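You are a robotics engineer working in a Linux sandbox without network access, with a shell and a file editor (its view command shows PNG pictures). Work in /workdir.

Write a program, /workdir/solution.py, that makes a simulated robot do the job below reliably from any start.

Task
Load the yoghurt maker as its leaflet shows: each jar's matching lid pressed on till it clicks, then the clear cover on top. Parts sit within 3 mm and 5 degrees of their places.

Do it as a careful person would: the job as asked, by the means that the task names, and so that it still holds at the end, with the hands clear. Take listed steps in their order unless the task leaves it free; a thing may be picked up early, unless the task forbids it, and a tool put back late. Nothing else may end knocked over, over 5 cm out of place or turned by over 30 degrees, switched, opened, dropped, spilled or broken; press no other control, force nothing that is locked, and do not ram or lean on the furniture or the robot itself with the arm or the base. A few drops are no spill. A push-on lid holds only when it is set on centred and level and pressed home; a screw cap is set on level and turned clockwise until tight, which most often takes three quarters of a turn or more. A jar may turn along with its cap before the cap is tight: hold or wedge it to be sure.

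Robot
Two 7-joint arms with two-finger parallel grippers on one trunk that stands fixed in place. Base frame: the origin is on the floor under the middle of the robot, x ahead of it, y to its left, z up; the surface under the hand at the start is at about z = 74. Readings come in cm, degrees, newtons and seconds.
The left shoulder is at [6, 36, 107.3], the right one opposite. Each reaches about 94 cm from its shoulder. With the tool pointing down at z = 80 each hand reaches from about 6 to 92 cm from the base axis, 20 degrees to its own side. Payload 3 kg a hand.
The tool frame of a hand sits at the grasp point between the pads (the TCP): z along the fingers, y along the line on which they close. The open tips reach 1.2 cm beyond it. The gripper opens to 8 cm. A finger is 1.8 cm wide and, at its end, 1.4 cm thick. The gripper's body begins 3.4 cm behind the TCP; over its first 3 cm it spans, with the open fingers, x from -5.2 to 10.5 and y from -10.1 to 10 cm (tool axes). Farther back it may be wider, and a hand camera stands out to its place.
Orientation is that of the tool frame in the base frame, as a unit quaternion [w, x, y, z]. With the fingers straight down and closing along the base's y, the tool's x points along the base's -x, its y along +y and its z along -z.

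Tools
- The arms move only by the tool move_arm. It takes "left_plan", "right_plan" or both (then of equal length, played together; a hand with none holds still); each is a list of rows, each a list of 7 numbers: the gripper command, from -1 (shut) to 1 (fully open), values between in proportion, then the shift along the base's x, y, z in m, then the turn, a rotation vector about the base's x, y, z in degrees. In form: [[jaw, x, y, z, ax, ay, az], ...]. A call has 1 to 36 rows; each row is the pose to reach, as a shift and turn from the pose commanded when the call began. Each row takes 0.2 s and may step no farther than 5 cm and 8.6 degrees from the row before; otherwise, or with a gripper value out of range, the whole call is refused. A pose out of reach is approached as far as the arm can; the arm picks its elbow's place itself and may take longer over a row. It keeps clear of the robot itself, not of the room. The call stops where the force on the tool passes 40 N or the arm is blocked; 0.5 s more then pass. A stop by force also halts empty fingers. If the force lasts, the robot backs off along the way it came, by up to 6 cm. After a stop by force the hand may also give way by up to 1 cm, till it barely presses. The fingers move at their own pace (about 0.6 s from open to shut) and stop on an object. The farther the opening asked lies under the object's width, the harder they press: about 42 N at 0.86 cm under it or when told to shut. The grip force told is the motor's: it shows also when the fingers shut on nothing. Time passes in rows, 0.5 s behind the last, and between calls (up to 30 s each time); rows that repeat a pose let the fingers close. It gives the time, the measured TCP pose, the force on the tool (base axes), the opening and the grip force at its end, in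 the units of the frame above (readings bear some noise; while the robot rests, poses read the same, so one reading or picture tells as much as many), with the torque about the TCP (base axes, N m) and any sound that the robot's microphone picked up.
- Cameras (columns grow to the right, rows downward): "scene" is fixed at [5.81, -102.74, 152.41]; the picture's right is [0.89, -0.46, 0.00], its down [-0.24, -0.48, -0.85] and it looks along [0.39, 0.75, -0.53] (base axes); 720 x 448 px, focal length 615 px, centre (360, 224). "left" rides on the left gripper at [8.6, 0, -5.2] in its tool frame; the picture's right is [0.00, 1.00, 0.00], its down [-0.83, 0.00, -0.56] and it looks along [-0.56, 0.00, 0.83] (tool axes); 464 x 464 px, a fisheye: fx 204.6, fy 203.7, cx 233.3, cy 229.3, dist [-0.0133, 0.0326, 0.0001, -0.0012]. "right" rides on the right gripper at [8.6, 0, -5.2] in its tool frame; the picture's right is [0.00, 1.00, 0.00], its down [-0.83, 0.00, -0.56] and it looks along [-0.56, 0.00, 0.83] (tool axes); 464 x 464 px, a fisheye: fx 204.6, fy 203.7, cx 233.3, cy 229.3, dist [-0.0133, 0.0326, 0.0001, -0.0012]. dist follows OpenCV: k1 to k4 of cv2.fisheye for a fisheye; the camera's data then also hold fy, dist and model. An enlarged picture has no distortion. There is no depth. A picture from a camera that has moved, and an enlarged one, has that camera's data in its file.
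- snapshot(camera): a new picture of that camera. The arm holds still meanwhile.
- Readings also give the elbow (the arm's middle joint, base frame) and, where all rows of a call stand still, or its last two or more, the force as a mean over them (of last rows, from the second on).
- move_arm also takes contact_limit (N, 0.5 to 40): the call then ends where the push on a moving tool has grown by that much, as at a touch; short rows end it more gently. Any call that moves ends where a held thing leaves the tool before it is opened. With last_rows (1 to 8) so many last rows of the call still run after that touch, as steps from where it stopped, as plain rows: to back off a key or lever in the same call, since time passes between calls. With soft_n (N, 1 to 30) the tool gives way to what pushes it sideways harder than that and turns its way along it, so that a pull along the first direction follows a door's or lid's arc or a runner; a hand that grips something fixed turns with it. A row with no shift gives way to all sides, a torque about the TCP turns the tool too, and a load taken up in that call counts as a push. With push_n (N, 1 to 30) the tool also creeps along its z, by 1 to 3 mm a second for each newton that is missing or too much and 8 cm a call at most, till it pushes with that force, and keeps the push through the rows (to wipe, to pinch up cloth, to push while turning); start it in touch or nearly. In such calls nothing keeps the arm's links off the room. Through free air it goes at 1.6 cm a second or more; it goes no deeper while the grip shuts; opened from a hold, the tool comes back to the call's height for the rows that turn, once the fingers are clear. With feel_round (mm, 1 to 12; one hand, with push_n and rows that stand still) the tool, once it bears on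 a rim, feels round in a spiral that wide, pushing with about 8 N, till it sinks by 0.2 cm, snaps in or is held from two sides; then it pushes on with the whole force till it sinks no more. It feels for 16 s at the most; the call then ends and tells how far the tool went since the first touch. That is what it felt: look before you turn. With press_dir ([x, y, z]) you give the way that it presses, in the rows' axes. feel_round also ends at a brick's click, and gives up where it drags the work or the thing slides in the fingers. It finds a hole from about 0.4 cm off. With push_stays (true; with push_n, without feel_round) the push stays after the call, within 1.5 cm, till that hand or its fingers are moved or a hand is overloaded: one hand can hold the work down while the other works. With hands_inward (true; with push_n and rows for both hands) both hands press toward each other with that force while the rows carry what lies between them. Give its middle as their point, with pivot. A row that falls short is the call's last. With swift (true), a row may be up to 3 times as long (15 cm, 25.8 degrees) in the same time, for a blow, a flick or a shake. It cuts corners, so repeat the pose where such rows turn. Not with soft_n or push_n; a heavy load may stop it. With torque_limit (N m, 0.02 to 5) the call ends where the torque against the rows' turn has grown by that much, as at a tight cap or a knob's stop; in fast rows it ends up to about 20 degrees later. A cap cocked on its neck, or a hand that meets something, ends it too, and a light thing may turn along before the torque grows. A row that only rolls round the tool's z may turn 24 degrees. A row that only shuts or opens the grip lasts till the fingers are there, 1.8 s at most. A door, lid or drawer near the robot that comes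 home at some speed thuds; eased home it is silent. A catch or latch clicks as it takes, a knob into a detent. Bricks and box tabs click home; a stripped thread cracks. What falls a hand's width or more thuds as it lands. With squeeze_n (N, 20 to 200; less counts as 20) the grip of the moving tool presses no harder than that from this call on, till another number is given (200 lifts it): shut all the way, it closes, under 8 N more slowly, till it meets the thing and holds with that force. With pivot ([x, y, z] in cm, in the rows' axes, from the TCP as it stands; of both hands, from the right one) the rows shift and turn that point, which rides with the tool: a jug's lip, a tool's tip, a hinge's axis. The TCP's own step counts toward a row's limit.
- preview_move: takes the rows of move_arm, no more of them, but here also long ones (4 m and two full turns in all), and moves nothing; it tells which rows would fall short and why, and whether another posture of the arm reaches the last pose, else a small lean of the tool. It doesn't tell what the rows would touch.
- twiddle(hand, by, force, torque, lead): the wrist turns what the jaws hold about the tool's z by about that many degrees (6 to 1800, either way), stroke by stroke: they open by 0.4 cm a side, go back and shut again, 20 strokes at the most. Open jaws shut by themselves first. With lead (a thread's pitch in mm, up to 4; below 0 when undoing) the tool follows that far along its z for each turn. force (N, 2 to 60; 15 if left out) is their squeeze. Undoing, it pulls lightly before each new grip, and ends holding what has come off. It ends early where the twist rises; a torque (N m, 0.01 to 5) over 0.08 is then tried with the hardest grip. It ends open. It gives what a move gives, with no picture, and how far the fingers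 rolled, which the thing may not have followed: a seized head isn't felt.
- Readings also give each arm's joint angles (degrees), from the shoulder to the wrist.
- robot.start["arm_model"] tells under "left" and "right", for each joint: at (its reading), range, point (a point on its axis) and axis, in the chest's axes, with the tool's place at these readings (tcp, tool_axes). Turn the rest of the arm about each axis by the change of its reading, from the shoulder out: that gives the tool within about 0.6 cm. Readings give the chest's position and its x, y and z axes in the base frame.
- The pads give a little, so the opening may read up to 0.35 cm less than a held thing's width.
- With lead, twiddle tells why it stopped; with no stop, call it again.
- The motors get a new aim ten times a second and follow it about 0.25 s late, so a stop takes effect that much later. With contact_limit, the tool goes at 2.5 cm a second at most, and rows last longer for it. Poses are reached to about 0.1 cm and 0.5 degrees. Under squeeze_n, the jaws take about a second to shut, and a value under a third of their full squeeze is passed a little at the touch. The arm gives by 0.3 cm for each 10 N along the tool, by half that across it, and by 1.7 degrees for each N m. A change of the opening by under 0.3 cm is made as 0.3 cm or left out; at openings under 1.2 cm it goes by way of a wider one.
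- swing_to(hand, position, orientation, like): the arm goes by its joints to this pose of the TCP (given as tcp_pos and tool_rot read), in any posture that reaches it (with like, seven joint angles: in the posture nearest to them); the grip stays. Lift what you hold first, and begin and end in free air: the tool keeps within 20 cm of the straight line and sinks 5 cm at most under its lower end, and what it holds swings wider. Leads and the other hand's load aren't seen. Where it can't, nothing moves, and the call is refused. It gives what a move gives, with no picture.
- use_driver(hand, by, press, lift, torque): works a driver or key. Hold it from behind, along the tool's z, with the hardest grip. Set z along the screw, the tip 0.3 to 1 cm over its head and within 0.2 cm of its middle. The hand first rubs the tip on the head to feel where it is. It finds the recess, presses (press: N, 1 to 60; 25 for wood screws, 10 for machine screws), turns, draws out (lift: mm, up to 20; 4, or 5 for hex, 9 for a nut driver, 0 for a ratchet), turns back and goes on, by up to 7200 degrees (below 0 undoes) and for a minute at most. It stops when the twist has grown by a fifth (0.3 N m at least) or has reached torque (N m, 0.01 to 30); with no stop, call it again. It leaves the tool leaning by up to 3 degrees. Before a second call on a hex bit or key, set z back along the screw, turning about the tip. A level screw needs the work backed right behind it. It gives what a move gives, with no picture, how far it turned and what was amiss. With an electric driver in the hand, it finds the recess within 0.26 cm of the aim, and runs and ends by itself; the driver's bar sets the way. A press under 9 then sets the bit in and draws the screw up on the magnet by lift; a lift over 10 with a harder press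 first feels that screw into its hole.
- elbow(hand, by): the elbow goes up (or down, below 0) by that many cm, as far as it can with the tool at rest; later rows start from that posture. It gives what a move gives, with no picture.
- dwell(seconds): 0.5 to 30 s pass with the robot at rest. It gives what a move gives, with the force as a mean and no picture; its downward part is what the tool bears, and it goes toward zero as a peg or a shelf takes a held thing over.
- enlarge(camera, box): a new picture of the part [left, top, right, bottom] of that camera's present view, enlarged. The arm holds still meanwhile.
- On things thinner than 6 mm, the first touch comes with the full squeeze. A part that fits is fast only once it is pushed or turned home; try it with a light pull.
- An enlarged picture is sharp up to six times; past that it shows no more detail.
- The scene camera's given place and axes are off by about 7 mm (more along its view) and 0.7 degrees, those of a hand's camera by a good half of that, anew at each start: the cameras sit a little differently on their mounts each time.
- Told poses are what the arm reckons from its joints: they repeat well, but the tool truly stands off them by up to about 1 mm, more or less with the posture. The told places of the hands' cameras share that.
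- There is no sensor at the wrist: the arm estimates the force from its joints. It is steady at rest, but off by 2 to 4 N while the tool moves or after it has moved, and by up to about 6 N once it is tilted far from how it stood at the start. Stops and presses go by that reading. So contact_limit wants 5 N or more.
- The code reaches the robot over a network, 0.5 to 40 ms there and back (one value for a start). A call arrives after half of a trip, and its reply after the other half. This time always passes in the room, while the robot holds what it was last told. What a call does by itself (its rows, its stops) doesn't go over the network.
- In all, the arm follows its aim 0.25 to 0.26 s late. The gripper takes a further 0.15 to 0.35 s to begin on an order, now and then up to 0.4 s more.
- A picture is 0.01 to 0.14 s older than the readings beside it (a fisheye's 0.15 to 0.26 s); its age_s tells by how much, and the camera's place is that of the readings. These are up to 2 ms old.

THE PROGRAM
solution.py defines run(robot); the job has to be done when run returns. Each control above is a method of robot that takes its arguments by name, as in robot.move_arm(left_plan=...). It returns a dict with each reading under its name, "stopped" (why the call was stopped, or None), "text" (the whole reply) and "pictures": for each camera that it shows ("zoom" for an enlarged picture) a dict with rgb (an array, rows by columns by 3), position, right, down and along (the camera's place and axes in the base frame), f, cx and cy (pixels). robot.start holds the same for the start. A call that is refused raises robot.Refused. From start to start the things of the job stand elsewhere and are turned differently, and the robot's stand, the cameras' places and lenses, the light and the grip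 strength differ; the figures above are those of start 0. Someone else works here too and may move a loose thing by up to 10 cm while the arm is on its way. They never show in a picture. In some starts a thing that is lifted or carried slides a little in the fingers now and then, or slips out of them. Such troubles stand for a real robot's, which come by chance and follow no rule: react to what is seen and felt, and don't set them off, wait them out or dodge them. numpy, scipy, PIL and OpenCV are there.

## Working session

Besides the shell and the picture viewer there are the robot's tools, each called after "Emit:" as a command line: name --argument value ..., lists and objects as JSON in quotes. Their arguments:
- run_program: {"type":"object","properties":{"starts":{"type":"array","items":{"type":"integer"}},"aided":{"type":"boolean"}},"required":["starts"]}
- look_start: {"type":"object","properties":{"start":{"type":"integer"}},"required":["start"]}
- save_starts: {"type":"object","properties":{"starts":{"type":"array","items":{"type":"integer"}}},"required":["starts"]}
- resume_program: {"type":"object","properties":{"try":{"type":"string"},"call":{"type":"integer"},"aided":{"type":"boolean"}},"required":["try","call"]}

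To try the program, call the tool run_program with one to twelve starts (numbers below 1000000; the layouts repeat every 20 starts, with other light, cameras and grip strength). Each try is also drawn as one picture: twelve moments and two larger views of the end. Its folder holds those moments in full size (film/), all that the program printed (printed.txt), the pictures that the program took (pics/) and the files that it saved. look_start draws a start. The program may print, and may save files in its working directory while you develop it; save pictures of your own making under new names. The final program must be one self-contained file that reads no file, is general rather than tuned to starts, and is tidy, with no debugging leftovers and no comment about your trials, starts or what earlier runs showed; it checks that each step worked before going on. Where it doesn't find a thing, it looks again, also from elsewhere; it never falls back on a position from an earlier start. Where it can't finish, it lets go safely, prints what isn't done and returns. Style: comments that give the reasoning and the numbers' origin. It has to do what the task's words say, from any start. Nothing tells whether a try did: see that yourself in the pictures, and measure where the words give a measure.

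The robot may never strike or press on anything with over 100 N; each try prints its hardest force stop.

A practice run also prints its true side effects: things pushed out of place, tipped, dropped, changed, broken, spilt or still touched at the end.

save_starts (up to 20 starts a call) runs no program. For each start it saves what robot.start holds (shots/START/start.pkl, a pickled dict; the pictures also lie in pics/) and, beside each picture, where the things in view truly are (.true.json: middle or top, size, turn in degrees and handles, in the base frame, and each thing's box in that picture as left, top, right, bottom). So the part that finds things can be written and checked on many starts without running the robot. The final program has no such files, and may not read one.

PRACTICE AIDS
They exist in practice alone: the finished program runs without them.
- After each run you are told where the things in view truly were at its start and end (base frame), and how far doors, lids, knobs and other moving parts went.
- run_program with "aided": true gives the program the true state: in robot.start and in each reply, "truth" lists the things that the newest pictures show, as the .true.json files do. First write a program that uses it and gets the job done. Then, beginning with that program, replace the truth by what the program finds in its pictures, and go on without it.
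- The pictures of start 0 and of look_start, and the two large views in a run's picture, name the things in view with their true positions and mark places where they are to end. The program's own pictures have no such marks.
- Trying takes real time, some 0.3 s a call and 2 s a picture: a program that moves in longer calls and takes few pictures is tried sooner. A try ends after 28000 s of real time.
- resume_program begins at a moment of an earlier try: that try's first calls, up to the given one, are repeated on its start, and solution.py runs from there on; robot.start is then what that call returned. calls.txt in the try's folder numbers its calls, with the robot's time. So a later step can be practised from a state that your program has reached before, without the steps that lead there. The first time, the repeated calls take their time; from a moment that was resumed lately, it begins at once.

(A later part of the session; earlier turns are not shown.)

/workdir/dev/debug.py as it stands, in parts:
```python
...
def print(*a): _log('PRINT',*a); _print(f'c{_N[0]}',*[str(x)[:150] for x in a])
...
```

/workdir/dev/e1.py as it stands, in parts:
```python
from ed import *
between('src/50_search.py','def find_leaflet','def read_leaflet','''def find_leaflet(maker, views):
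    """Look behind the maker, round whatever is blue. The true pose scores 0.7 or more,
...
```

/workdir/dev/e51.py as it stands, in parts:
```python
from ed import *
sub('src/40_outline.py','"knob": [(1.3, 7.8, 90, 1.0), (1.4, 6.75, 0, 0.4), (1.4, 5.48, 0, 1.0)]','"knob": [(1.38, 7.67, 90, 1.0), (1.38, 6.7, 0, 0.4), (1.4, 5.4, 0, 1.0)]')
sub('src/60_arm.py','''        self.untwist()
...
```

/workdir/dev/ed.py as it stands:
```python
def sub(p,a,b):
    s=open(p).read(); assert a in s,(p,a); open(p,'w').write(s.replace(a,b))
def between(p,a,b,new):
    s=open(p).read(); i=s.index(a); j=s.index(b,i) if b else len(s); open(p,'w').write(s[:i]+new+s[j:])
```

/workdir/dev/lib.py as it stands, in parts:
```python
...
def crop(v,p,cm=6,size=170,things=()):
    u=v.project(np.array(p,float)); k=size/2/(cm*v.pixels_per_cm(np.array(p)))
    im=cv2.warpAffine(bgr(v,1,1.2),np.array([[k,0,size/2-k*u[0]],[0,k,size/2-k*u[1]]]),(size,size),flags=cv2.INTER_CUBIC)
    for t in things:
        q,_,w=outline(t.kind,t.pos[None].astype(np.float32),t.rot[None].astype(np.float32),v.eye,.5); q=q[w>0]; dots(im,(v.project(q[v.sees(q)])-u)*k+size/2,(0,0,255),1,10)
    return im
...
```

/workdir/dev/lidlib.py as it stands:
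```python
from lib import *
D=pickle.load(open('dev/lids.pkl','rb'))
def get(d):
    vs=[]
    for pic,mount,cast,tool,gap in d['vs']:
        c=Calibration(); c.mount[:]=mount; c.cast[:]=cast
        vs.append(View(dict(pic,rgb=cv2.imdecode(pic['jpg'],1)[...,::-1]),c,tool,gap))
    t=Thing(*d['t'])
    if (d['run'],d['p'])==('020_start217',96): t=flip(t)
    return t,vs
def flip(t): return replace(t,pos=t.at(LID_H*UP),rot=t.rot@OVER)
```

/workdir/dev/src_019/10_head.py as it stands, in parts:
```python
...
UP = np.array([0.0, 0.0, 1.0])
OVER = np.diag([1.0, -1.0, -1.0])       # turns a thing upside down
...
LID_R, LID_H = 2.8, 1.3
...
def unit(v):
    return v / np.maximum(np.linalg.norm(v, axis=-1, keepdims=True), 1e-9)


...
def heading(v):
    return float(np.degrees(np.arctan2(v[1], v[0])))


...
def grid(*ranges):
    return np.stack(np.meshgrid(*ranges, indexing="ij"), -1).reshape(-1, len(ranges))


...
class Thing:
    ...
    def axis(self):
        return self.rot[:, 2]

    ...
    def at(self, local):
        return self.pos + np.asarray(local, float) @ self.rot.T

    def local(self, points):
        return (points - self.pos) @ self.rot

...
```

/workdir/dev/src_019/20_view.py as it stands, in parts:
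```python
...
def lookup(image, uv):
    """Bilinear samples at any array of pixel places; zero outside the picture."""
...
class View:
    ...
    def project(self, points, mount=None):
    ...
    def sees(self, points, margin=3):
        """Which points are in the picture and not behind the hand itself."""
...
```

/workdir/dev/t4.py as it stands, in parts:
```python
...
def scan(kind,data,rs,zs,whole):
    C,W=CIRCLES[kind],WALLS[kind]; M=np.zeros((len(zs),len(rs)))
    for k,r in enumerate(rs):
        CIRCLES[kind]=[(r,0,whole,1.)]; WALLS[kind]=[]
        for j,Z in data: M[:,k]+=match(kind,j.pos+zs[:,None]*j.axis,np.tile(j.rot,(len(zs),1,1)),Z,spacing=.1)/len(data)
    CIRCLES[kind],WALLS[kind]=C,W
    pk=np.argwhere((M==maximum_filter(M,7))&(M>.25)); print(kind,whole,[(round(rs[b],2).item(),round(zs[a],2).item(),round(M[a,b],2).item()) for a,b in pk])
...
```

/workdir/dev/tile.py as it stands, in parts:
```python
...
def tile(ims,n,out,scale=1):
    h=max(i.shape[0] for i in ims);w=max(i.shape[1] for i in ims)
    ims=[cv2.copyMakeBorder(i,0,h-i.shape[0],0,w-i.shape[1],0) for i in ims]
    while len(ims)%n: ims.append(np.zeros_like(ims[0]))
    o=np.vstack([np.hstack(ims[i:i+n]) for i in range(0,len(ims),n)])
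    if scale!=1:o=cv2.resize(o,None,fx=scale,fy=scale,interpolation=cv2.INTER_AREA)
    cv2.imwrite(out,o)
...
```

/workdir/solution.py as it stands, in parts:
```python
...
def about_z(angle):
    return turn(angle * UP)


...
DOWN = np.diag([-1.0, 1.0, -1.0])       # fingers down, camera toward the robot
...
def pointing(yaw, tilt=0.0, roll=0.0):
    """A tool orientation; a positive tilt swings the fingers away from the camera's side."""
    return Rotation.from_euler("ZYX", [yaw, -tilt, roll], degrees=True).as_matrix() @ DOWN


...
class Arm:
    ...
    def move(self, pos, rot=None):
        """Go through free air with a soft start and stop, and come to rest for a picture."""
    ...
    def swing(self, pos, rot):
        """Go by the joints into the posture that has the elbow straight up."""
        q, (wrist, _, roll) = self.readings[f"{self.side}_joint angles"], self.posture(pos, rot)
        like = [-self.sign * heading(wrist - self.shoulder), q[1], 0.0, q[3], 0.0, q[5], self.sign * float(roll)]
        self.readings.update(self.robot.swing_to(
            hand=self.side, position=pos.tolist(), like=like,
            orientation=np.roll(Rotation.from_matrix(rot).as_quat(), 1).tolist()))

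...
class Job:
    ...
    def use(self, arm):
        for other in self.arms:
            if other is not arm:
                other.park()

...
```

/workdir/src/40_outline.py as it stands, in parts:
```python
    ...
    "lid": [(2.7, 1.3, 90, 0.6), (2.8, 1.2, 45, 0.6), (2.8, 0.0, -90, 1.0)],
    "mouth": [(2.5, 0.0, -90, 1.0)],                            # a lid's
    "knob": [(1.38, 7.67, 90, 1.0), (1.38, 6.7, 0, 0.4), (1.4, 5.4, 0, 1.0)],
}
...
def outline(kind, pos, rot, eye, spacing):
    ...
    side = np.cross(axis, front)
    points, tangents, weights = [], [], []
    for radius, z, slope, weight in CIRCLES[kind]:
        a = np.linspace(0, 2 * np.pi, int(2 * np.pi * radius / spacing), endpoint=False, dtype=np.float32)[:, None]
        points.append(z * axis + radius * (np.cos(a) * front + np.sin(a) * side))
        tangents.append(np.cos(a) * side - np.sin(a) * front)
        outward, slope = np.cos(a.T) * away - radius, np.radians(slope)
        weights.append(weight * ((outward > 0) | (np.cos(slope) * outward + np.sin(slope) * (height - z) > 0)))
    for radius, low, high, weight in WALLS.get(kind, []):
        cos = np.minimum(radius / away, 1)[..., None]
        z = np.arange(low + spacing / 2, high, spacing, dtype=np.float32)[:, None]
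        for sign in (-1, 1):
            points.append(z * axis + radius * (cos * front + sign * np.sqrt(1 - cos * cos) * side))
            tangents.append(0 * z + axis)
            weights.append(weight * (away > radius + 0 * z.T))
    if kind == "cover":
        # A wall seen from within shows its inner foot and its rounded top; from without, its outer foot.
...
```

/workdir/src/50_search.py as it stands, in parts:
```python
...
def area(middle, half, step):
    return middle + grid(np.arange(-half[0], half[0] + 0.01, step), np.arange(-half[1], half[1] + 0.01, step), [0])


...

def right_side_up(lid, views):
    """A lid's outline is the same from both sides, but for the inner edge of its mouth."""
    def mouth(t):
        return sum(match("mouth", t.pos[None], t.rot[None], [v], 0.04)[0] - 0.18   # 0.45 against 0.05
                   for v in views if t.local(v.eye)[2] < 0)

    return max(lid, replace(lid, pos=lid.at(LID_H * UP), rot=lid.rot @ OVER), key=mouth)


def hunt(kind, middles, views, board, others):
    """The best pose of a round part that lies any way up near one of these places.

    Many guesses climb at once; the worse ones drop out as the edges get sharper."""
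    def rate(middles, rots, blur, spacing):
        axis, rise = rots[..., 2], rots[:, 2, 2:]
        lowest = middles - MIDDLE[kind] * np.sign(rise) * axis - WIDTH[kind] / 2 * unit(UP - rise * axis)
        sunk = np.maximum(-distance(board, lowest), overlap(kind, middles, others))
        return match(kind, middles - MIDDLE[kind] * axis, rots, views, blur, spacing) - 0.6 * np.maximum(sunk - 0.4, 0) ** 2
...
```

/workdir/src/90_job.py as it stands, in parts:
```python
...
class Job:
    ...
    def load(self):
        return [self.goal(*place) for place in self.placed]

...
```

View /workdir/dev/a.png

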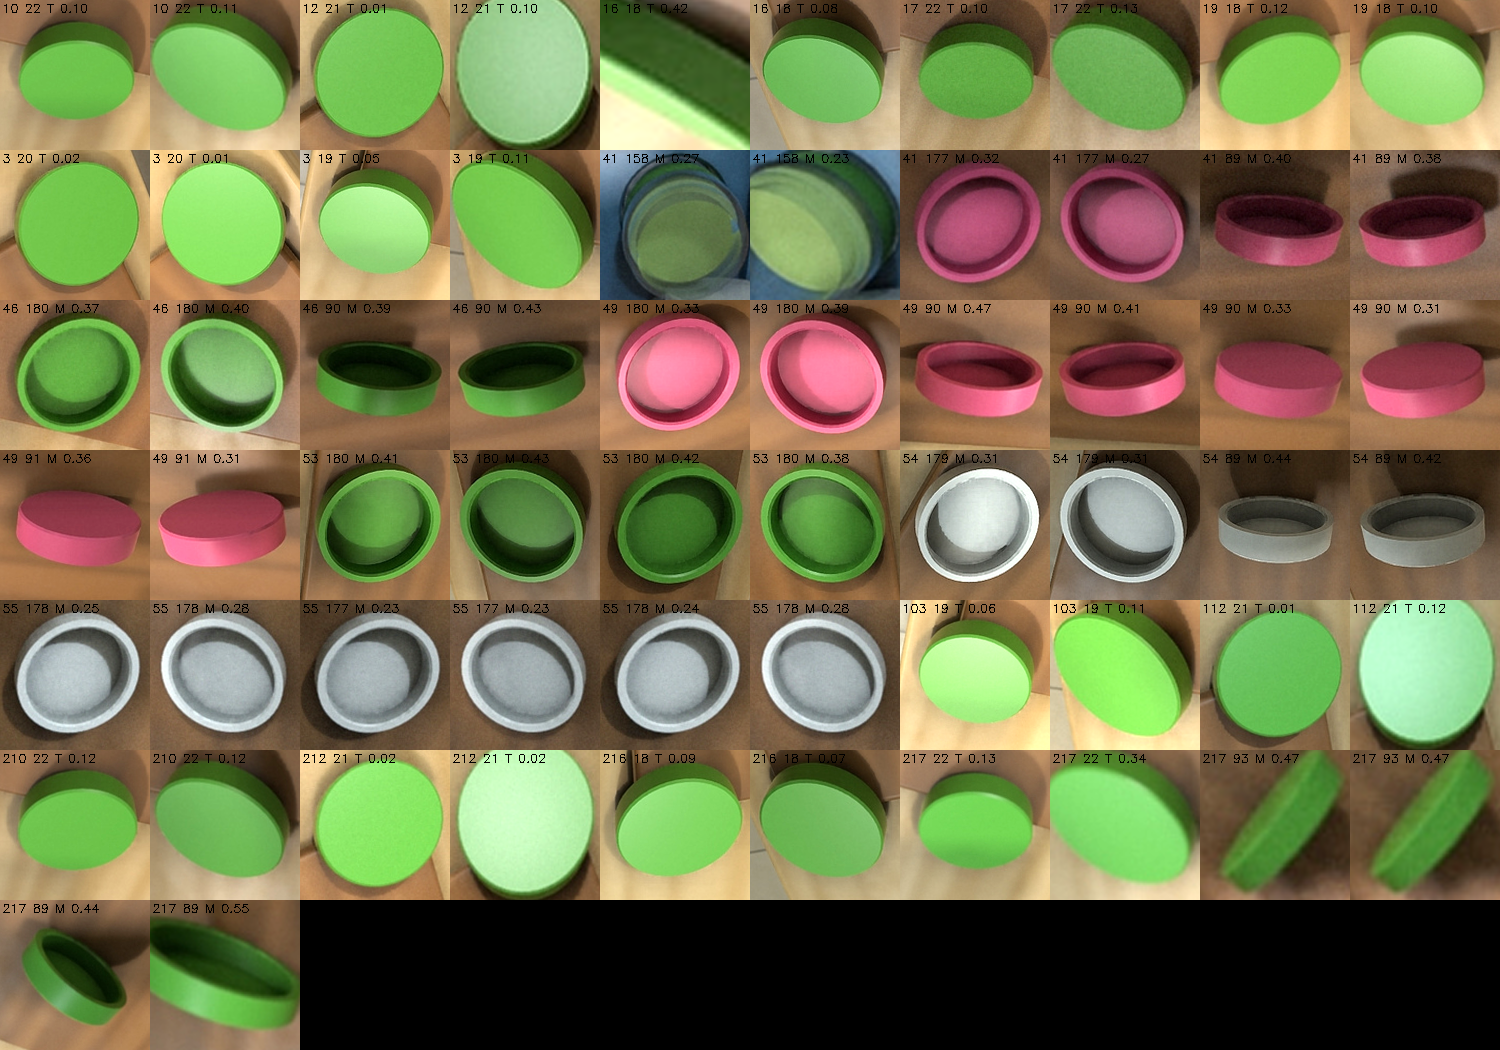

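```bash
cd /workdir && cat > dev/t51.py <<'EOF'
from lidlib import *
disc=grid(np.arange(-2.2,2.3,0.2),np.arange(-2.2,2.3,0.2)); disc=disc[np.linalg.norm(disc,axis=1)<2.25]
def uneven(t,v,deg=2):
    e=t.local(v.eye); z=LID_H*(e[2]>0)
    p=t.at(np.column_stack([disc,np.full(len(disc),z)]))
    ok=v.sees(p)
    if ok.sum()<30: return np.nan,0
    g=np.log(lookup(cv2.GaussianBlur(v.rgb.mean(-1),(0,0),1.5),v.project(p[ok]))+10)
    x,y=disc[ok].T; A=np.column_stack([x*0+1,x,y]+([x*x,x*y,y*y] if deg==2 else []))
    r=g-A@np.linalg.lstsq(A,g,rcond=None)[0]
    return np.abs(r).mean(),abs(unit(e-[0,0,.65])[2])
ups=[]
for d in D:
    t,vs=get(d)
    r=[uneven(t,v) for v in vs]
    if t.lean<4: ups+= [(x[0],d['run'],d['p']) for x in r]
    else: print(d['run'],f'{t.lean:.0f}',[f'{a:.3f} {b:.2f}' for a,b in r])
u=np.array([x[0] for x in ups]); print(np.nanpercentile(u,[50,90,99,100]).round(4)*100,np.isnan(u).sum()); print(sorted(ups,reverse=True)[:8])
EOF
python3 dev/t51.py
```

```text
016_start10 22 ['0.004 0.69', '0.003 0.71']
016_start12 21 ['0.003 0.99', '0.003 0.92']
016_start16 18 ['0.009 0.10', '0.003 0.71']
016_start17 22 ['0.007 0.67', '0.005 0.69']
016_start19 18 ['0.002 0.71', '0.003 0.75']
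016_start3 20 ['0.003 0.96', '0.002 0.97']
016_start3 19 ['0.005 0.76', '0.003 0.71']
018_start41 158 ['0.040 0.93', '0.069 0.95']
018_start41 177 ['0.103 0.90', '0.116 0.90']
018_start41 89 ['0.078 0.36', '0.073 0.37']
018_start46 180 ['0.095 0.89', '0.193 0.88']
018_start46 90 ['0.100 0.41', '0.099 0.40']
018_start49 180 ['0.087 0.89', '0.084 0.88']
018_start49 90 ['0.115 0.41', '0.117 0.41']
018_start49 90 ['0.007 0.41', '0.008 0.42']
018_start49 91 ['0.007 0.42', '0.005 0.42']
018_start53 180 ['0.129 0.88', '0.195 0.88']
018_start53 180 ['0.103 0.88', '0.091 0.89']
018_start54 179 ['0.096 0.90', '0.203 0.90']
018_start54 89 ['0.077 0.36', '0.091 0.40']
018_start55 178 ['0.112 0.90', '0.103 0.90']
018_start55 177 ['0.115 0.91', '0.100 0.91']
018_start55 178 ['0.120 0.91', '0.092 0.90']
019_start103 19 ['0.004 0.76', '0.004 0.70']
019_start112 21 ['0.003 0.95', '0.003 0.94']
020_start210 22 ['0.004 0.69', '0.004 0.69']
020_start212 21 ['0.003 0.98', '0.002 0.94']
020_start216 18 ['0.002 0.77', '0.002 0.74']
020_start217 22 ['0.008 0.68', '0.002 0.70']
020_start217 93 ['0.014 0.22', '0.013 0.22']
020_start217 89 ['0.115 0.39', '0.074 0.39']
[1.3  2.7  4.57 5.35] 0
[(np.float64(0.053503033252332355), '020_start200', 89), (np.float64(0.05345423452679993), '019_start118', 103), (np.float64(0.0519526128948553), '020_start208', 78), (np.float64(0.05075173280994738), '020_start200', 68), (np.float64(0.04664091367997786), '020_start217', 62), (np.float64(0.0463605180133292), '020_start204', 61), (np.float64(0.04524120083358276), '016_start0', 68), (np.float64(0.04429072289243641), '020_start217', 69)]
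```

```bash
cd /workdir && cat > dev/t52.py <<'EOF'
from lidlib import *
def hollow(t,v):
    e=t.local(v.eye)
    a=np.radians(heading(-e)+np.arange(-60,61,10))
    r=np.arange(0.8,2.46,0.1)[:,None,None]
    p=t.at(r*np.stack([np.cos(a),np.sin(a),0*a],-1)+LID_H*(e[2]>0)*UP)
    g=np.log(lookup(cv2.GaussianBlur(v.rgb.mean(-1),(0,0),1.5),v.project(p))+10)
    return np.median(np.ptp(g,axis=0)),abs(unit(e-[0,0,.65])[2])
ups=[]
for i,d in enumerate(D):
    t,vs=get(d)
    r=[hollow(t,v) for v in vs]
    if t.lean<4: ups+= [(x[0],i,k) for k,x in enumerate(r)]
    else: print(d['run'],f'{t.lean:.0f}',[f'{a:.3f} {b:.2f}' for a,b in r])
u=np.array([x[0] for x in ups]); print(np.nanpercentile(u,[50,90,99,100]).round(4)*100,np.isnan(u).sum())
ims=[]
for s,i,k in sorted(ups,reverse=True)[:20]:
    t,vs=get(D[i]); im=crop(vs[k],t.middle,3.8,150); cv2.putText(im,f"{D[i]['run'][9:]} {s:.2f}",(2,12),0,.4,(0,0,0),1); ims.append(im)
tile(ims,10,'dev/a.png')
EOF
python3 dev/t52.py
```

```text
016_start10 22 ['0.072 0.69', '0.037 0.71']
016_start12 21 ['0.019 0.99', '0.068 0.92']
016_start16 18 ['0.037 0.10', '0.028 0.71']
016_start17 22 ['0.041 0.67', '0.035 0.69']
016_start19 18 ['0.008 0.71', '0.048 0.75']
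016_start3 20 ['0.016 0.96', '0.021 0.97']
016_start3 19 ['0.073 0.76', '0.032 0.71']
018_start41 158 ['0.054 0.93', '0.090 0.95']
018_start41 177 ['0.656 0.90', '0.971 0.90']
018_start41 89 ['0.409 0.36', '0.404 0.37']
018_start46 180 ['1.074 0.89', '1.390 0.88']
018_start46 90 ['0.789 0.41', '0.727 0.40']
018_start49 180 ['0.807 0.89', '1.008 0.88']
018_start49 90 ['0.309 0.41', '0.413 0.41']
018_start49 90 ['0.146 0.41', '0.143 0.42']
018_start49 91 ['0.101 0.42', '0.119 0.42']
018_start53 180 ['1.254 0.88', '1.173 0.88']
018_start53 180 ['0.663 0.88', '0.777 0.89']
018_start54 179 ['0.829 0.90', '1.151 0.90']
018_start54 89 ['0.240 0.36', '0.296 0.40']
018_start55 178 ['0.525 0.90', '0.491 0.90']
018_start55 177 ['0.542 0.91', '0.469 0.91']
018_start55 178 ['0.555 0.91', '0.478 0.90']
019_start103 19 ['0.078 0.76', '0.027 0.70']
019_start112 21 ['0.023 0.95', '0.052 0.94']
020_start210 22 ['0.034 0.69', '0.023 0.69']
020_start212 21 ['0.026 0.98', '0.047 0.94']
020_start216 18 ['0.025 0.77', '0.021 0.74']
020_start217 22 ['0.090 0.68', '0.045 0.70']
020_start217 93 ['0.081 0.22', '0.076 0.22']
020_start217 89 ['0.599 0.39', '0.175 0.39']
[ 2.19  7.08 17.19 26.73] 0
```

View /workdir/dev/a.png

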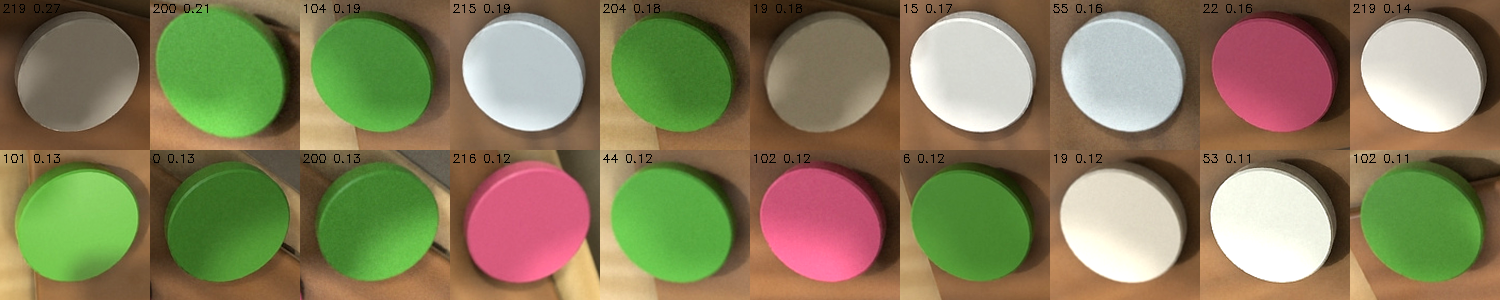

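```bash
cd /workdir && cat > dev/t53.py <<'EOF'
from lidlib import *
def uneven(t,v,deg,R,G):
    disc=grid(*[np.arange(-2.4,2.5,0.2)]*2); disc=disc[np.linalg.norm(disc,axis=1)<R]
    e=t.local(v.eye); z=LID_H*(e[2]>0)
    p=t.at(np.column_stack([disc,np.full(len(disc),z)]))
    g=np.log(lookup(G,v.project(p))+10)
    x,y=disc.T; A=np.column_stack([x**i*y**j for i in range(deg+1) for j in range(deg+1-i)])
    r=g-A@np.linalg.lstsq(A,g,rcond=None)[0]
    return np.abs(r).mean()
out={}
for d in D:
    if (d['run'],d['p']) in (('018_start41',141),('020_start217',100)): continue
    t,vs=get(d)
    for v in vs:
        if abs(unit(t.local(v.eye))[2])<0.2: continue
        m=t.local(v.eye)[2]<0 and (d['run'],d['p']) not in (('018_start49',228),('018_start49',264))
        G=cv2.GaussianBlur(v.rgb.mean(-1),(0,0),1.5)
        for deg in (2,3,4,5):
            for R in (2.25,2.45): out.setdefault((deg,R),([],[]))[int(m)].append(uneven(t,v,deg,R,G))
for k,(a,b) in out.items(): print(k,np.percentile(a,[50,99,100])*100,np.percentile(b,[0,10,50])*100)
EOF
python3 dev/t53.py
```

```text
(2, 2.25) [1.24 4.54 5.35] [ 7.29  7.8  10.16]
(2, 2.45) [1.53 5.29 6.63] [ 8.82 10.27 13.97]
(3, 2.25) [0.7  2.97 3.31] [4.74 6.01 7.72]
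(3, 2.45) [0.87 3.53 4.29] [ 7.52  7.86 12.4 ]
(4, 2.25) [0.48 1.65 2.87] [3.04 5.03 7.19]
(4, 2.45) [0.59 2.13 3.57] [ 4.17  5.66 11.49]
(5, 2.25) [0.36 1.22 1.85] [2.94 4.14 5.8 ]
(5, 2.45) [0.43 1.46 2.1 ] [3.95 5.22 9.42]
```

```bash
cd /workdir && cat > dev/e2.py <<'EOF'
from ed import *
between('src/50_search.py','def right_side_up','def hunt','''def right_side_up(lid, views):
    """A lid's outline is the same from both sides. But its top is shaded softly, within 4 %
    of a cubic surface, while the inner wall makes its mouth depart from one by 7 % or more."""
    disc = area(0 * UP, (2.4, 2.4), 0.2)
    disc = disc[np.linalg.norm(disc, axis=1) < 2.45]
    soft, vote = np.column_stack([disc[:, 0] ** i * disc[:, 1] ** j for i in range(4) for j in range(4 - i)]), 0.0
    for view in views:
        facing = unit(view.eye - lid.middle) @ lid.axis
        face = lid.at(disc + (facing > 0) * LID_H * UP)
        if abs(facing) > 0.2 and view.sees(face).all():
            log = np.log(lookup(cv2.GaussianBlur(view.rgb.mean(-1), (0, 0), 1.5), view.project(face)) + 10)
            uneven = np.abs(log - soft @ np.linalg.lstsq(soft, log, rcond=None)[0]).mean()
            vote += facing * np.clip(0.06 - uneven, -0.02, 0.05)    # a thing in front makes a top uneven too
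    return lid if vote >= 0 else replace(lid, pos=lid.at(LID_H * UP), rot=lid.rot @ OVER)


''')
sub('src/40_outline.py','''    "mouth": [(2.5, 0.0, -90, 1.0)],                            # a lid's
''','')
sub('src/40_outline.py','WALLS.get(kind, [])','WALLS[kind]')
EOF
PYTHONPATH=dev python3 dev/e2.py
cat > dev/t54.py <<'EOF'
from lidlib import *
for d in D:
    t,vs=get(d)
    a,b=right_side_up(t,vs),right_side_up(flip(t),vs)
    if a.axis@t.axis<0 or b.axis@t.axis<0: print(d['run'],d['p'],round(t.lean),a.axis@t.axis>0,b.axis@t.axis>0)
EOF
python3 dev/t54.py; awk '$1>="c380" && $1<="c445" && length($1)==4' runs/020_start217/log.txt | cut -c1-220
```

```text
018_start41 141 158 False False
018_start49 228 90 False False
018_start49 264 91 False False
020_start217 100 93 False False
c381 p91 t526 measure None <pink lid [ 0.02 -0.03  1.62] lean 179.6 yaw 139.5 s0.61> <pink lid [66.91 18.48 87.58] lean 0.6 yaw 10.5 s0.61> 5.46
c382 p92 t526   standing <pink seated jar [66.82 18.45 77.45] lean 0.0 yaw 0.0 s0.52>
c382 p92 t526 aim <pink lid [66.82 18.45 82.55] lean 0.0 yaw 0.0 s0.00>
c386 p92 t534   reply move_arm stopped in row 19 (left hand): the force on the tool changed by as much as was asked; the  []
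c386 p92 t534 lower None <pink lid [66.85 18.4  82.57] lean 0.4 yaw 10.5 s0.61> [66.88 18.42 84.19] 5.46
c389 p93 t537   standing <pink seated jar [66.4  18.75 77.45] lean 0.0 yaw 0.0 s0.31>
c389 p93 t537   standing <pink lid [66.87 18.43 82.55] lean 0.0 yaw 0.0 s0.57>
c390 p93 t537 confirmed <carry left pink lid [66.82 18.45 84.05] [-30.  -0.   0.] -> [66.82 18.45 84.05] [-30.  -0.   0.] c0.5>
c392 p94 t538   standing <pink seated jar [66.79 18.48 77.45] lean 0.0 yaw 0.0 s0.27>
c392 p94 t538   standing <pink lid [66.86 18.43 82.55] lean 0.0 yaw 0.0 s0.58>
c395 p94 t547   reply move_arm stopped in row 23 (left hand): the force on the tool changed by as much as was asked; the  [heard: snap]
c395 p94 t547 press True
c399 p94 t552 confirmed <carry right green lid [ 65.78 -22.15  76.25] [-88. -12.  -4.] -> [68.39 11.18 84.19] [50. 10. -0.] c2.5>
c405 p96 t557   standing <green lid [ 65.76 -21.74  74.  ] lean 0.0 yaw -78.9 s0.42>
c405 p96 t557 hunt <lid [ 65.7  -21.49  74.94] lean 22.0 yaw 9.4 s0.68>
c405 p96 t557 look_closely <green lid [ 65.8  -21.96  76.15] lean 157.9 yaw -79.0 s0.68>
c406 p96 t557   reply preview_move  [right hand would fall short: row 12, 13, 14, 15 (row 12: joint 7 at its end (1 is at the shoulder); short by 4.0 cm and 90.0 degrees; another posture of the arm reaches the last pose)
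c407 p96 t557   reply preview_move  [right hand would fall short: row 12, 13, 14, 15 (row 12: joint 5, 6 at its end (1 is at the shoulder); short by 1.2 cm and 38.0 degrees; another posture of the arm reaches the last po
c408 p96 t557 confirmed <carry right green lid [ 65.84 -22.31  76.54] [-87.   8.  -4.] -> [ 58.85 -15.23  77.82] [-90. -60.   0.] c35.9>
c412 p97 t566   standing <green lid [ 65.75 -21.88  76.15] lean 157.9 yaw -79.0 s0.67>
c414 p97 t570 take <hold <green lid [0.42 0.   0.35] lean 29.7 yaw 168.9 s0.68> gap 5.52 F33.1>
c417 p98 t575 measure None <green lid [ 0.43 -0.    0.33] lean 29.2 yaw 168.8 s0.61> <green lid [ 58.89 -14.74  89.38] lean 91.0 yaw -5.8 s0.61> 5.52
c421 p98 t585   reply move_arm stopped in row 15 (right hand): the force on the tool changed by as much as was asked; the []
c421 p98 t585 lower None <green lid [ 58.8  -14.79  78.01] lean 90.8 yaw -4.0 s0.61> [ 58.81 -15.29  77.8 ] 5.52
c425 p98 t592   reply preview_move  [right hand would fall short: row 3, 4, 5, 6, 7, 8, 9, 10 (row 3: joint 5, 6 at its end (1 is at the shoulder); short by 0.2 cm and 41.0 degrees; another posture of the arm reaches the
c426 p98 t592   reply preview_move  [right hand would fall short: row 3, 4, 5, 6, 7, 8, 9, 10 (row 3: joint 5, 6 at its end (1 is at the shoulder); short by 0.2 cm and 39.0 degrees; another posture of the arm reaches the
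c429 p98 t598 confirmed <carry left green lid [ 58.79 -12.98  78.34] [ 82. -39. -13.] -> [68.11 10.84 84.31] [50. 50.  0.] c15.2>
c433 p99 t602   reply preview_move  [left hand would fall short: row 3 (row 3: joint 7 at its end (1 is at the shoulder); short by 0.7 cm and 30.0 degrees; another posture of the arm reaches the last pose)]
c434 p100 t602   standing <green lid [ 58.83 -13.42  75.2 ] lean 0.0 yaw 90.0 s0.18>
c434 p100 t602 hunt <lid [ 59.12 -13.42  77.58] lean 87.4 yaw -65.3 s0.58>
c434 p100 t602 look_closely <green lid [ 59.14 -14.69  77.68] lean 93.0 yaw -80.4 s0.64>
c437 p100 t608 confirmed <carry right green lid [ 59.06 -12.94  78.05] [ 83. -37. -13.] -> [68.1  10.7  84.28] [60. 55.  0.] c14.4>
c441 p101 t618   standing <green lid [ 59.15 -14.67  77.68] lean 93.0 yaw -80.4 s0.49>
c443 p101 t622 take <hold <green lid [1.08 0.   1.31] lean 124.9 yaw 163.5 s0.64> gap 5.46 F32.8>
```

```bash
cd /workdir && awk '$1>="c380" && $1<="c440" && length($1)==4' runs/020_start216/log.txt | cut -c1-220; python3 - <<'EOF'
import pickle,numpy as np
s=pickle.load(open('/workdir/shots/0/start.pkl','rb'))
for k,v in s['arm_model']['left'].items(): print(k,np.round(v,2).tolist())
EOF
```

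```text
c380 p86 t532 confirmed <carry left pink lid [47.39  5.33 84.05] [-40.  -0.   0.] -> [47.39  5.33 84.05] [-40.  -0.   0.] c0.5>
c382 p87 t533   standing <pink seated jar [47.33  5.36 77.45] lean 0.0 yaw 0.0 s0.30>
c382 p87 t533   standing <pink lid [47.41  5.28 82.55] lean 0.0 yaw 0.0 s0.63>
c385 p87 t541   reply move_arm stopped in row 19 (left hand): the force on the tool changed by as much as was asked; the  [heard: snap]
c385 p87 t541 press True
c387 p87 t542 confirmed <carry left green lid [ 28.73 -33.63  75.5 ] [-100.   -0.    0.] -> [47.38 -2.17 84.05] [-40.  -0.   0.] c1.1>
c390 p88 t549   untwist left [ 32.  64.  66.  83. -60.  72.   4.] [ 32.  64.  66.  83. -60.  72.   4.] [0. 0. 0.]
c393 p89 t550   standing <green lid [ 28.69 -33.61  74.  ] lean 0.0 yaw 0.0 s0.39>
c393 p89 t550 hunt <lid [ 28.8  -33.43  74.84] lean 17.7 yaw -74.6 s0.75>
c393 p89 t550 look_closely <green lid [ 28.8  -33.43  74.84] lean 17.7 yaw -74.6 s0.75>
c394 p89 t550 confirmed <carry left green lid [ 28.58 -34.04  76.4 ] [-110.   -3.    0.] -> [47.49 -2.26 84.24] [-40.  15.  -0.] c1.2>
c398 p90 t558   standing <green lid [ 28.82 -33.41  74.84] lean 17.7 yaw -74.6 s0.75>
c400 p90 t562 take <hold <green lid [0.53 0.   1.57] lean 165.2 yaw 145.6 s0.75> gap 5.42 F25.7>
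c403 p91 t568 measure None <green lid [0.62 0.01 1.64] lean 164.8 yaw 145.5 s0.79> <green lid [47.44 -2.16 87.48] lean 0.1 yaw -6.8 s0.79> 5.42
c404 p92 t568   standing <green seated jar [47.37 -2.2  77.45] lean 0.0 yaw 0.0 s0.67>
c404 p92 t568 aim <green lid [47.37 -2.2  82.55] lean 0.0 yaw 0.0 s0.00>
c408 p92 t576   reply move_arm stopped in row 17 (left hand): the force on the tool changed by as much as was asked; the  []
c408 p92 t576 lower None <green lid [47.42 -2.2  82.58] lean 0.1 yaw -6.8 s0.79> [47.54 -2.32 84.32] 5.42
c411 p93 t579   standing <green seated jar [47.43 -2.07 77.45] lean 0.0 yaw 0.0 s0.33>
c411 p93 t579   standing <green lid [47.46 -2.13 82.55] lean 0.0 yaw 0.0 s0.68>
c412 p93 t579 confirmed <carry left green lid [47.37 -2.2  84.05] [-40.  -0.   0.] -> [47.37 -2.2  84.05] [-40.  -0.   0.] c0.5>
c414 p94 t580   standing <green seated jar [47.41 -2.05 77.45] lean 0.0 yaw 0.0 s0.26>
c414 p94 t580   standing <green lid [47.46 -2.1  82.55] lean 0.0 yaw 0.0 s0.64>
c417 p94 t588   reply move_arm stopped in row 19 (left hand): the force on the tool changed by as much as was asked; the  [heard: snap]
c417 p94 t588 press True
c420 p94 t593   elbow move_arm [6.71, 59.21, 130.29] [-105.   52.  125.  132.  -40.   86.   33.] [ 48.  35. 113.]
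c420 p94 t593   reply move_arm stopped in row 15 (left hand): the arm was blocked; the commanded pose is now the measured []
c420 p94 t593 PRINT Looking again: stopped in row 15 (left hand): the arm was blocked; the commanded pose is now the measured one
c421 p94 t598   untwist left [-105.   52.  125.  132.  -40.   86.   33.] [  1. -25.   0. 135.   1.  70.  -2.] [ 0.05 -0.05  0.01]
at [10.14, 7.87, 4.46, 105.79, -0.69, 66.39, 14.83]
range [[-164.0, 164.0], [-99.0, 99.0], [-164.0, 164.0], [6.0, 174.0], [-164.0, 164.0], [-33.0, 179.0], [-209.0, 119.0]]
point [[6.0, 36.0, 0.0], [6.0, 36.0, 0.0], [10.26, 35.24, 31.3], [18.17, 33.17, 30.18], [55.4, 23.42, 22.34], [55.4, 23.42, 22.34], [63.9, 21.17, 11.64]]
axis [[0.0, 0.0, -1.0], [0.18, 0.98, 0.0], [-0.13, 0.02, -0.99], [0.25, 0.97, -0.01], [-0.89, 0.23, 0.4], [0.26, 0.97, 0.0], [0.0, -0.0, 1.0]]Traceback (most recent call last):
  File "<stdin>", line 3, in <module>
    return _wrapfunc(a, 'round', decimals=decimals, out=out)
    return _wrapit(obj, method, *args, **kwds)
    result = getattr(arr, method)(*args, **kwds)
numpy._core._exceptions._UFuncOutputCastingError: Cannot cast ufunc 'multiply' output from dtype('float64') to dtype('bool') with casting rule 'same_kind'
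```

```bash
cd /workdir && grep -H "untwist" runs/01[6-9]*/log.txt runs/02*/log.txt | python3 -c "
import sys,re
for l in sys.stdin:
    a=re.findall(r'\[(.*?)\]',l); q=[float(x) for x in a[1].split()]; p=[float(x) for x in a[0].split()]
    if abs(q[2])>8 or abs(p[2])>45: print(l.strip()[5:170])
" | head -30; grep -h untwist runs/020*/log.txt | wc -l; grep -H "cpu" runs/019*/log.txt runs/020*/log.txt | awk '{print $1,$NF}' | tr '\n' ' '
cat src/*.py > solution.py; cat >> solution.py <<'EOF'
def run(robot):
    np.set_printoptions(precision=0,suppress=True,linewidth=200)
    job=Job(robot); job.use(None); a=job.arms[1]
    def show(t): print(t,np.round(a.pos),np.round(a.readings['right_joint angles']),np.round(a.readings['right_elbow']))
    show('park')
    for r in (40,55,68):
        for h in (30,40,50,55,60,65,70):
            try:
                p=a.shoulder+about_z(h)@[r,0,0]; p[2]=89
                a.move(p,pointing(h)); show(f'r{r} h{h}')
            except Exception as e: print(r,h,e)
        a.move(a.pos+12*UP)
        a.swing(a.parking,DOWN); show('swing')
EOF
```

```text
016_start12/log.txt:c271 p67 t374   untwist left [ 58.  26. -42. 122. -11.  28.  75.] [ 43.  22. -27. 121. -25.  30.  84.] [-0.03 -0.01 -0.01]
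016_start12/log.txt:c295 p73 t410   untwist left [-23.  38.  51. 119.  17.  10. -72.] [-13.  33.  42. 117.  39.  14. -88.] [ 0.03  0.02 -0.03]
016_start18/log.txt:c303 p73 t414   untwist left [126.  60. -76. 137.  32.  24.  62.] [126.  60. -76. 137.  32.  24.  62.] [0.01 0.   0.  ]
016_start18/log.txt:c307 p74 t420   untwist left [113.  14. -50. 136.  18.  37. -11.] [ 63.   9.  -1. 136.   0.  35.   2.] [-0.05 -0.01  0.04]
016_start7/log.txt:c208 p50 t289   untwist left [ 93.  20. -71. 142. -10.  22.  78.] [ 56.   8. -37. 140. -39.  28.  98.] [ 0.01 -0.02 -0.01]
016_start7/log.txt:c233 p56 t326   untwist left [-17.  41.  46. 114.   3.   5. -50.] [ -8.  36.  38. 112.  32.   8. -72.] [ 0.   -0.05  0.  ]
016_start8/log.txt:c487 p116 t625   untwist left [ -6.  34.  20.  98.  25.  35. -76.] [ -7.  34.  21.  98.  23.  35. -75.] [ 0.   -0.03 -0.05]
017_start21/log.txt:c397 p99 t579   untwist right [ 17.  19.  22. 113.   3.  61.  38.] [ 29.  18.  10. 113.   7.  61.  34.] [ 0.02 -0.03 -0.01]
017_start21/log.txt:c444 p112 t669   untwist left [ 40.  22. -17. 117. -58.  31. 104.] [ 63.  26. -42. 119. -43.  23.  95.] [-0.01  0.03  0.01]
017_start21/log.txt:c603 p153 t877   untwist right [ 17.  20.  22. 113.   2.  61.  38.] [ 30.  18.   9. 113.   8.  61.  34.] [0.02 0.04 0.05]
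017_start21/log.txt:c688 p175 t992   untwist right [ 17.  19.  22. 113.   3.  60.  38.] [ 28.  18.  10. 113.   7.  60.  35.] [ 0.01  0.   -0.01]
017_start22/log.txt:c564 p136 t775   untwist right [ 17.  14.  24. 121.   5.  58.  38.] [ 28.  13.  12. 121.   8.  58.  35.] [-0.02  0.02 -0.03]
017_start22/log.txt:c780 p186 t1054   untwist right [ 17.  14.  24. 121.   5.  58.  38.] [ 31.  13.   9. 121.   9.  58.  35.] [ 0.   -0.02 -0.02]
017_start22/log.txt:c866 p208 t1162   untwist right [ 16.  14.  24. 121.   5.  58.  37.] [ 28.  13.  12. 121.   8.  58.  35.] [ 0.    0.01 -0.02]
018_start41/log.txt:c773 p180 t1200   untwist right [ 88.  43. -37. 101. -27.  26.  88.] [ 86.  42. -35. 101. -30.  27.  90.] [-0.02  0.01 -0.01]
018_start42/log.txt:c180 p45 t273   untwist right [ 17.  14.  24. 121.   5.  58.  38.] [ 31.  13.  10. 121.   9.  58.  35.] [ 0.02 -0.02 -0.03]
018_start42/log.txt:c219 p54 t352   untwist left [ -12.   58.   40.   72.   11.   71. -109.] [  -3.   53.   25.   71.   25.   74. -115.] [ 0.   -0.03  0.04]
018_start42/log.txt:c910 p216 t1305   untwist right [ 17.  14.  24. 121.   5.  58.  37.] [ 31.  13.   9. 121.   9.  58.  34.] [ 0.02  0.01 -0.01]
018_start42/log.txt:c995 p238 t1415   untwist right [ 17.  14.  24. 121.   5.  58.  38.] [ 28.  13.  12. 121.   8.  58.  35.] [-0.01  0.    0.  ]
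018_start44/log.txt:c701 p164 t961   untwist left [  1.  33.  18. 100.  27.  36. -79.] [ -3.  33.  22. 100.  23.  35. -76.] [ 0.01  0.01 -0.01]
018_start46/log.txt:c75 p17 t116   untwist right [-133.   34.  140.  131.  -22.   77.   16.] [ -3. -25.   0. 132.   0.  73.  -3.] [-0.03 -0.02  0.02]
018_start46/log.txt:c384 p91 t590   untwist left [ 73.  49. -56. 108. -20.  32.  98.] [ 64.  41. -45. 107. -38.  37. 109.] [-0.01  0.05  0.08]
018_start46/log.txt:c485 p115 t752   untwist left [ 80.  65. -64.  96.   7.  40.  84.] [ 61.  46. -38.  94. -33.  45. 107.] [ 0.03  0.   -0.01]
018_start46/log.txt:c510 p120 t805   untwist left [-26.  10.  42. 140.  40.   4. -58.] [-26.  10.  42. 140.  40.   4. -58.] [ 0.01  0.   -0.01]
018_start46/log.txt:c684 p157 t1064   untwist left [-24.  11.  34. 135. -68.  11.  73.] [ 46.  10. -34. 140. -37.   2.  50.] [-0.02 -0.02 -0.01]
018_start46/log.txt:c784 p177 t1216   untwist left [ 82.  77. -70.  86.  19.  40.  76.] [ 64.  54. -41.  85. -33.  43. 104.] [0.01 0.04 0.01]
018_start49/log.txt:c871 p197 t1214   untwist left [ 19.  13.  28. 123.   6.  56.  43.] [ 35.  12.  11. 123.  10.  56.  40.] [-0.05 -0.04 -0.02]
018_start49/log.txt:c956 p219 t1324   untwist left [ 19.  13.  28. 123.   6.  56.  43.] [ 36.  12.  10. 123.  10.  56.  40.] [ 0.03 -0.04  0.  ]
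018_start49/log.txt:c1098 p255 t1542   untwist left [ 19.  13.  28. 123.   6.  56.  43.] [ 36.  12.  10. 123.  10.  56.  40.] [-0.01  0.03  0.02]
018_start51/log.txt:c521 p125 t779   untwist left [ 21.  49. -19.  76.  27. 119.   7.] [ -1.  48.  12.  77.  12. 114.  19.] [ 0.06  0.   -0.04]
197
runs/019_start101/log.txt:c441 43.29 runs/019_start102/log.txt:c438 44.20 runs/019_start103/log.txt:c498 44.39 runs/019_start104/log.txt:c474 43.22 runs/019_start105/log.txt:c511 45.71 runs/019_start107/log.txt:c468 39.81 runs/019_start109/log.txt:c570 45.82 runs/019_start111/log.txt:c493 40.70 runs/019_start112/log.txt:c535 44.80 runs/019_start113/log.txt:c518 42.07 runs/019_start114/log.txt:c588 42.58 runs/019_start118/log.txt:c541 40.20 runs/020_start200/log.txt:c448 45.90 runs/020_start203/log.txt:c984 43.91 runs/020_start204/log.txt:c438 42.31 runs/020_start206/log.txt:c506 42.81 runs/020_start208/log.txt:c504 41.80 runs/020_start209/log.txt:c446 45.49 runs/020_start210/log.txt:c506 44.49 runs/020_start212/log.txt:c467 43.99 runs/020_start215/log.txt:c512 42.90 runs/020_start216/log.txt:c505 59.21 runs/020_start217/log.txt:c632 44.29 runs/020_start219/log.txt:c841 42.30 Exception ignored on flushing sys.stdout:
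BrokenPipeError: [Errno 32] Broken pipe
```

Emit:
run_program --starts '[17]' --aided true

```text
start 17: the program ran to its end; ended at 57 s after 32 calls; force stops 0; side effects: none; picture: runs/021_start17/film.png
truly, at the start (base frame, cm): yoghurt maker middle [70.6, 19.2, 77.5], turned -78.0 degrees; white yoghurt jar middle [55.8, 46.3, 78.3], turned 95.0 degrees; white yoghurt jar middle [72.3, 38.7, 78.3], turned -78.0 degrees; pink yoghurt jar middle [67.4, 56.0, 78.3], turned 62.0 degrees; pink yoghurt jar middle [64.5, 38.6, 78.3], turned 147.0 degrees; green yoghurt jar middle [70.5, 47.3, 78.3], turned -78.0 degrees; green yoghurt jar middle [44.9, 39.7, 78.3], turned 26.0 degrees; clear cover middle [75.9, -6.4, 79.1], turned -78.0 degrees; white jar lid middle [59.5, 1.6, 75.8], turned -74.0 degrees; white jar lid middle [49.4, 25.7, 75.8], turned -88.0 degrees; pink jar lid middle [55.0, -8.3, 75.8], turned -95.0 degrees; pink jar lid middle [55.8, 18.8, 75.8], turned -147.0 degrees; green jar lid middle [65.7, -21.7, 75.7], turned 161.0 degrees; green jar lid middle [55.7, 10.0, 75.8], turned -78.0 degrees
truly, at the end (base frame, cm): yoghurt maker middle [70.6, 19.2, 77.5], turned -78.0 degrees; white yoghurt jar middle [55.8, 46.3, 78.3], turned 95.0 degrees; white yoghurt jar middle [72.3, 38.7, 78.3], turned -78.0 degrees; pink yoghurt jar middle [67.4, 56.0, 78.3], turned 62.0 degrees; pink yoghurt jar middle [64.5, 38.6, 78.3], turned 147.0 degrees; green yoghurt jar middle [70.5, 47.3, 78.3], turned -78.0 degrees; green yoghurt jar middle [44.9, 39.7, 78.3], turned 26.0 degrees; clear cover middle [75.9, -6.4, 79.1], turned -78.0 degrees; white jar lid middle [59.5, 1.6, 75.8], turned -74.0 degrees; white jar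 lid middle [49.4, 25.7, 75.8], turned -88.0 degrees; pink jar lid middle [55.0, -8.3, 75.8], turned -95.0 degrees; pink jar lid middle [55.8, 18.8, 75.8], turned -147.0 degrees; green jar lid middle [65.7, -21.7, 75.7], turned 161.0 degrees; green jar lid middle [55.7, 10.0, 75.8], turned -78.0 degrees
park [ 48. -38. 115.] [ -2. -25.  -1. 132.  -0.  73.  -2.] [  0. -36. 139.]
r40 h30 [ 41. -16.  89.] [ 15.  -5.  16. 156.   3.  29.  -2.] [ 10. -32. 140.]
r40 h40 [ 37. -10.  89.] [ 20.  -5.  20. 156.   3.  29.  -2.] [ 10. -32. 140.]
r40 h50 [32. -5. 89.] [ 26.  -5.  25. 156.   5.  29.  -4.] [  9. -31. 139.]
r40 h55 [29. -3. 89.] [ 28.  -5.  28. 156.   5.  29.  -3.] [  8. -31. 139.]
r40 h60 [26. -1. 89.] [ 31.  -6.  30. 156.   6.  29.  -4.] [  7. -30. 139.]
r40 h65 [23.  0. 89.] [ 34.  -6.  32. 156.   6.  29.  -5.] [  7. -30. 139.]
r40 h70 [20.  2. 89.] [ 36.  -6.  35. 156.   7.  29.  -5.] [  6. -30. 139.]
swing [ 48. -38. 115.] [ -2. -25.  -1. 132.  -0.  73.  -2.] [  0. -36. 139.]
r55 h30 [54. -9. 89.] [ 15.  16.  15. 127.  -6.  37.   4.] [ 21. -30. 135.]
r55 h40 [48. -1. 89.] [ 21.  17.  19. 127.  -9.  38.   6.] [ 20. -28. 135.]
r55 h50 [41.  6. 89.] [ 27.  17.  23. 127. -11.  37.   7.] [ 19. -26. 135.]
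r55 h55 [38.  9. 89.] [ 30.  18.  25. 127. -12.  38.   8.] [ 19. -25. 135.]
r55 h60 [33. 12. 89.] [ 33.  18.  27. 127. -13.  38.   9.] [ 18. -24. 135.]
r55 h65 [29. 14. 89.] [ 36.  18.  29. 127. -14.  38.  10.] [ 17. -23. 135.]
r55 h70 [25. 16. 89.] [ 39.  18.  31. 127. -15.  38.  10.] [ 16. -22. 135.]
swing [ 48. -38. 115.] [ -2. -25.  -1. 132.  -0.  73.  -3.] [ -0. -36. 139.]
r68 h30 [65. -2. 89.] [ 18.  36.  14.  96. -11.  50.   6.] [ 29. -26. 128.]
r68 h40 [58.  8. 89.] [ 26.  36.  17.  96. -13.  50.   8.] [ 27. -23. 128.]
r68 h50 [50. 16. 89.] [ 33.  37.  20.  96. -15.  50.   9.] [ 26. -20. 128.]
r68 h55 [45. 20. 89.] [ 36.  37.  22.  96. -16.  51.  10.] [ 24. -19. 128.]
r68 h60 [40. 23. 89.] [ 40.  37.  23.  96. -18.  51.  10.] [ 23. -17. 128.]
r68 h65 [35. 26. 89.] [ 44.  38.  24.  96. -19.  51.  11.] [ 22. -16. 128.]
r68 h70 [29. 28. 89.] [ 48.  38.  26.  96. -20.  51.  12.] [ 20. -15. 128.]
swing [ 48. -38. 115.] [ -2. -25.  -0. 132.   0.  73.  -3.] [  0. -36. 139.]
```

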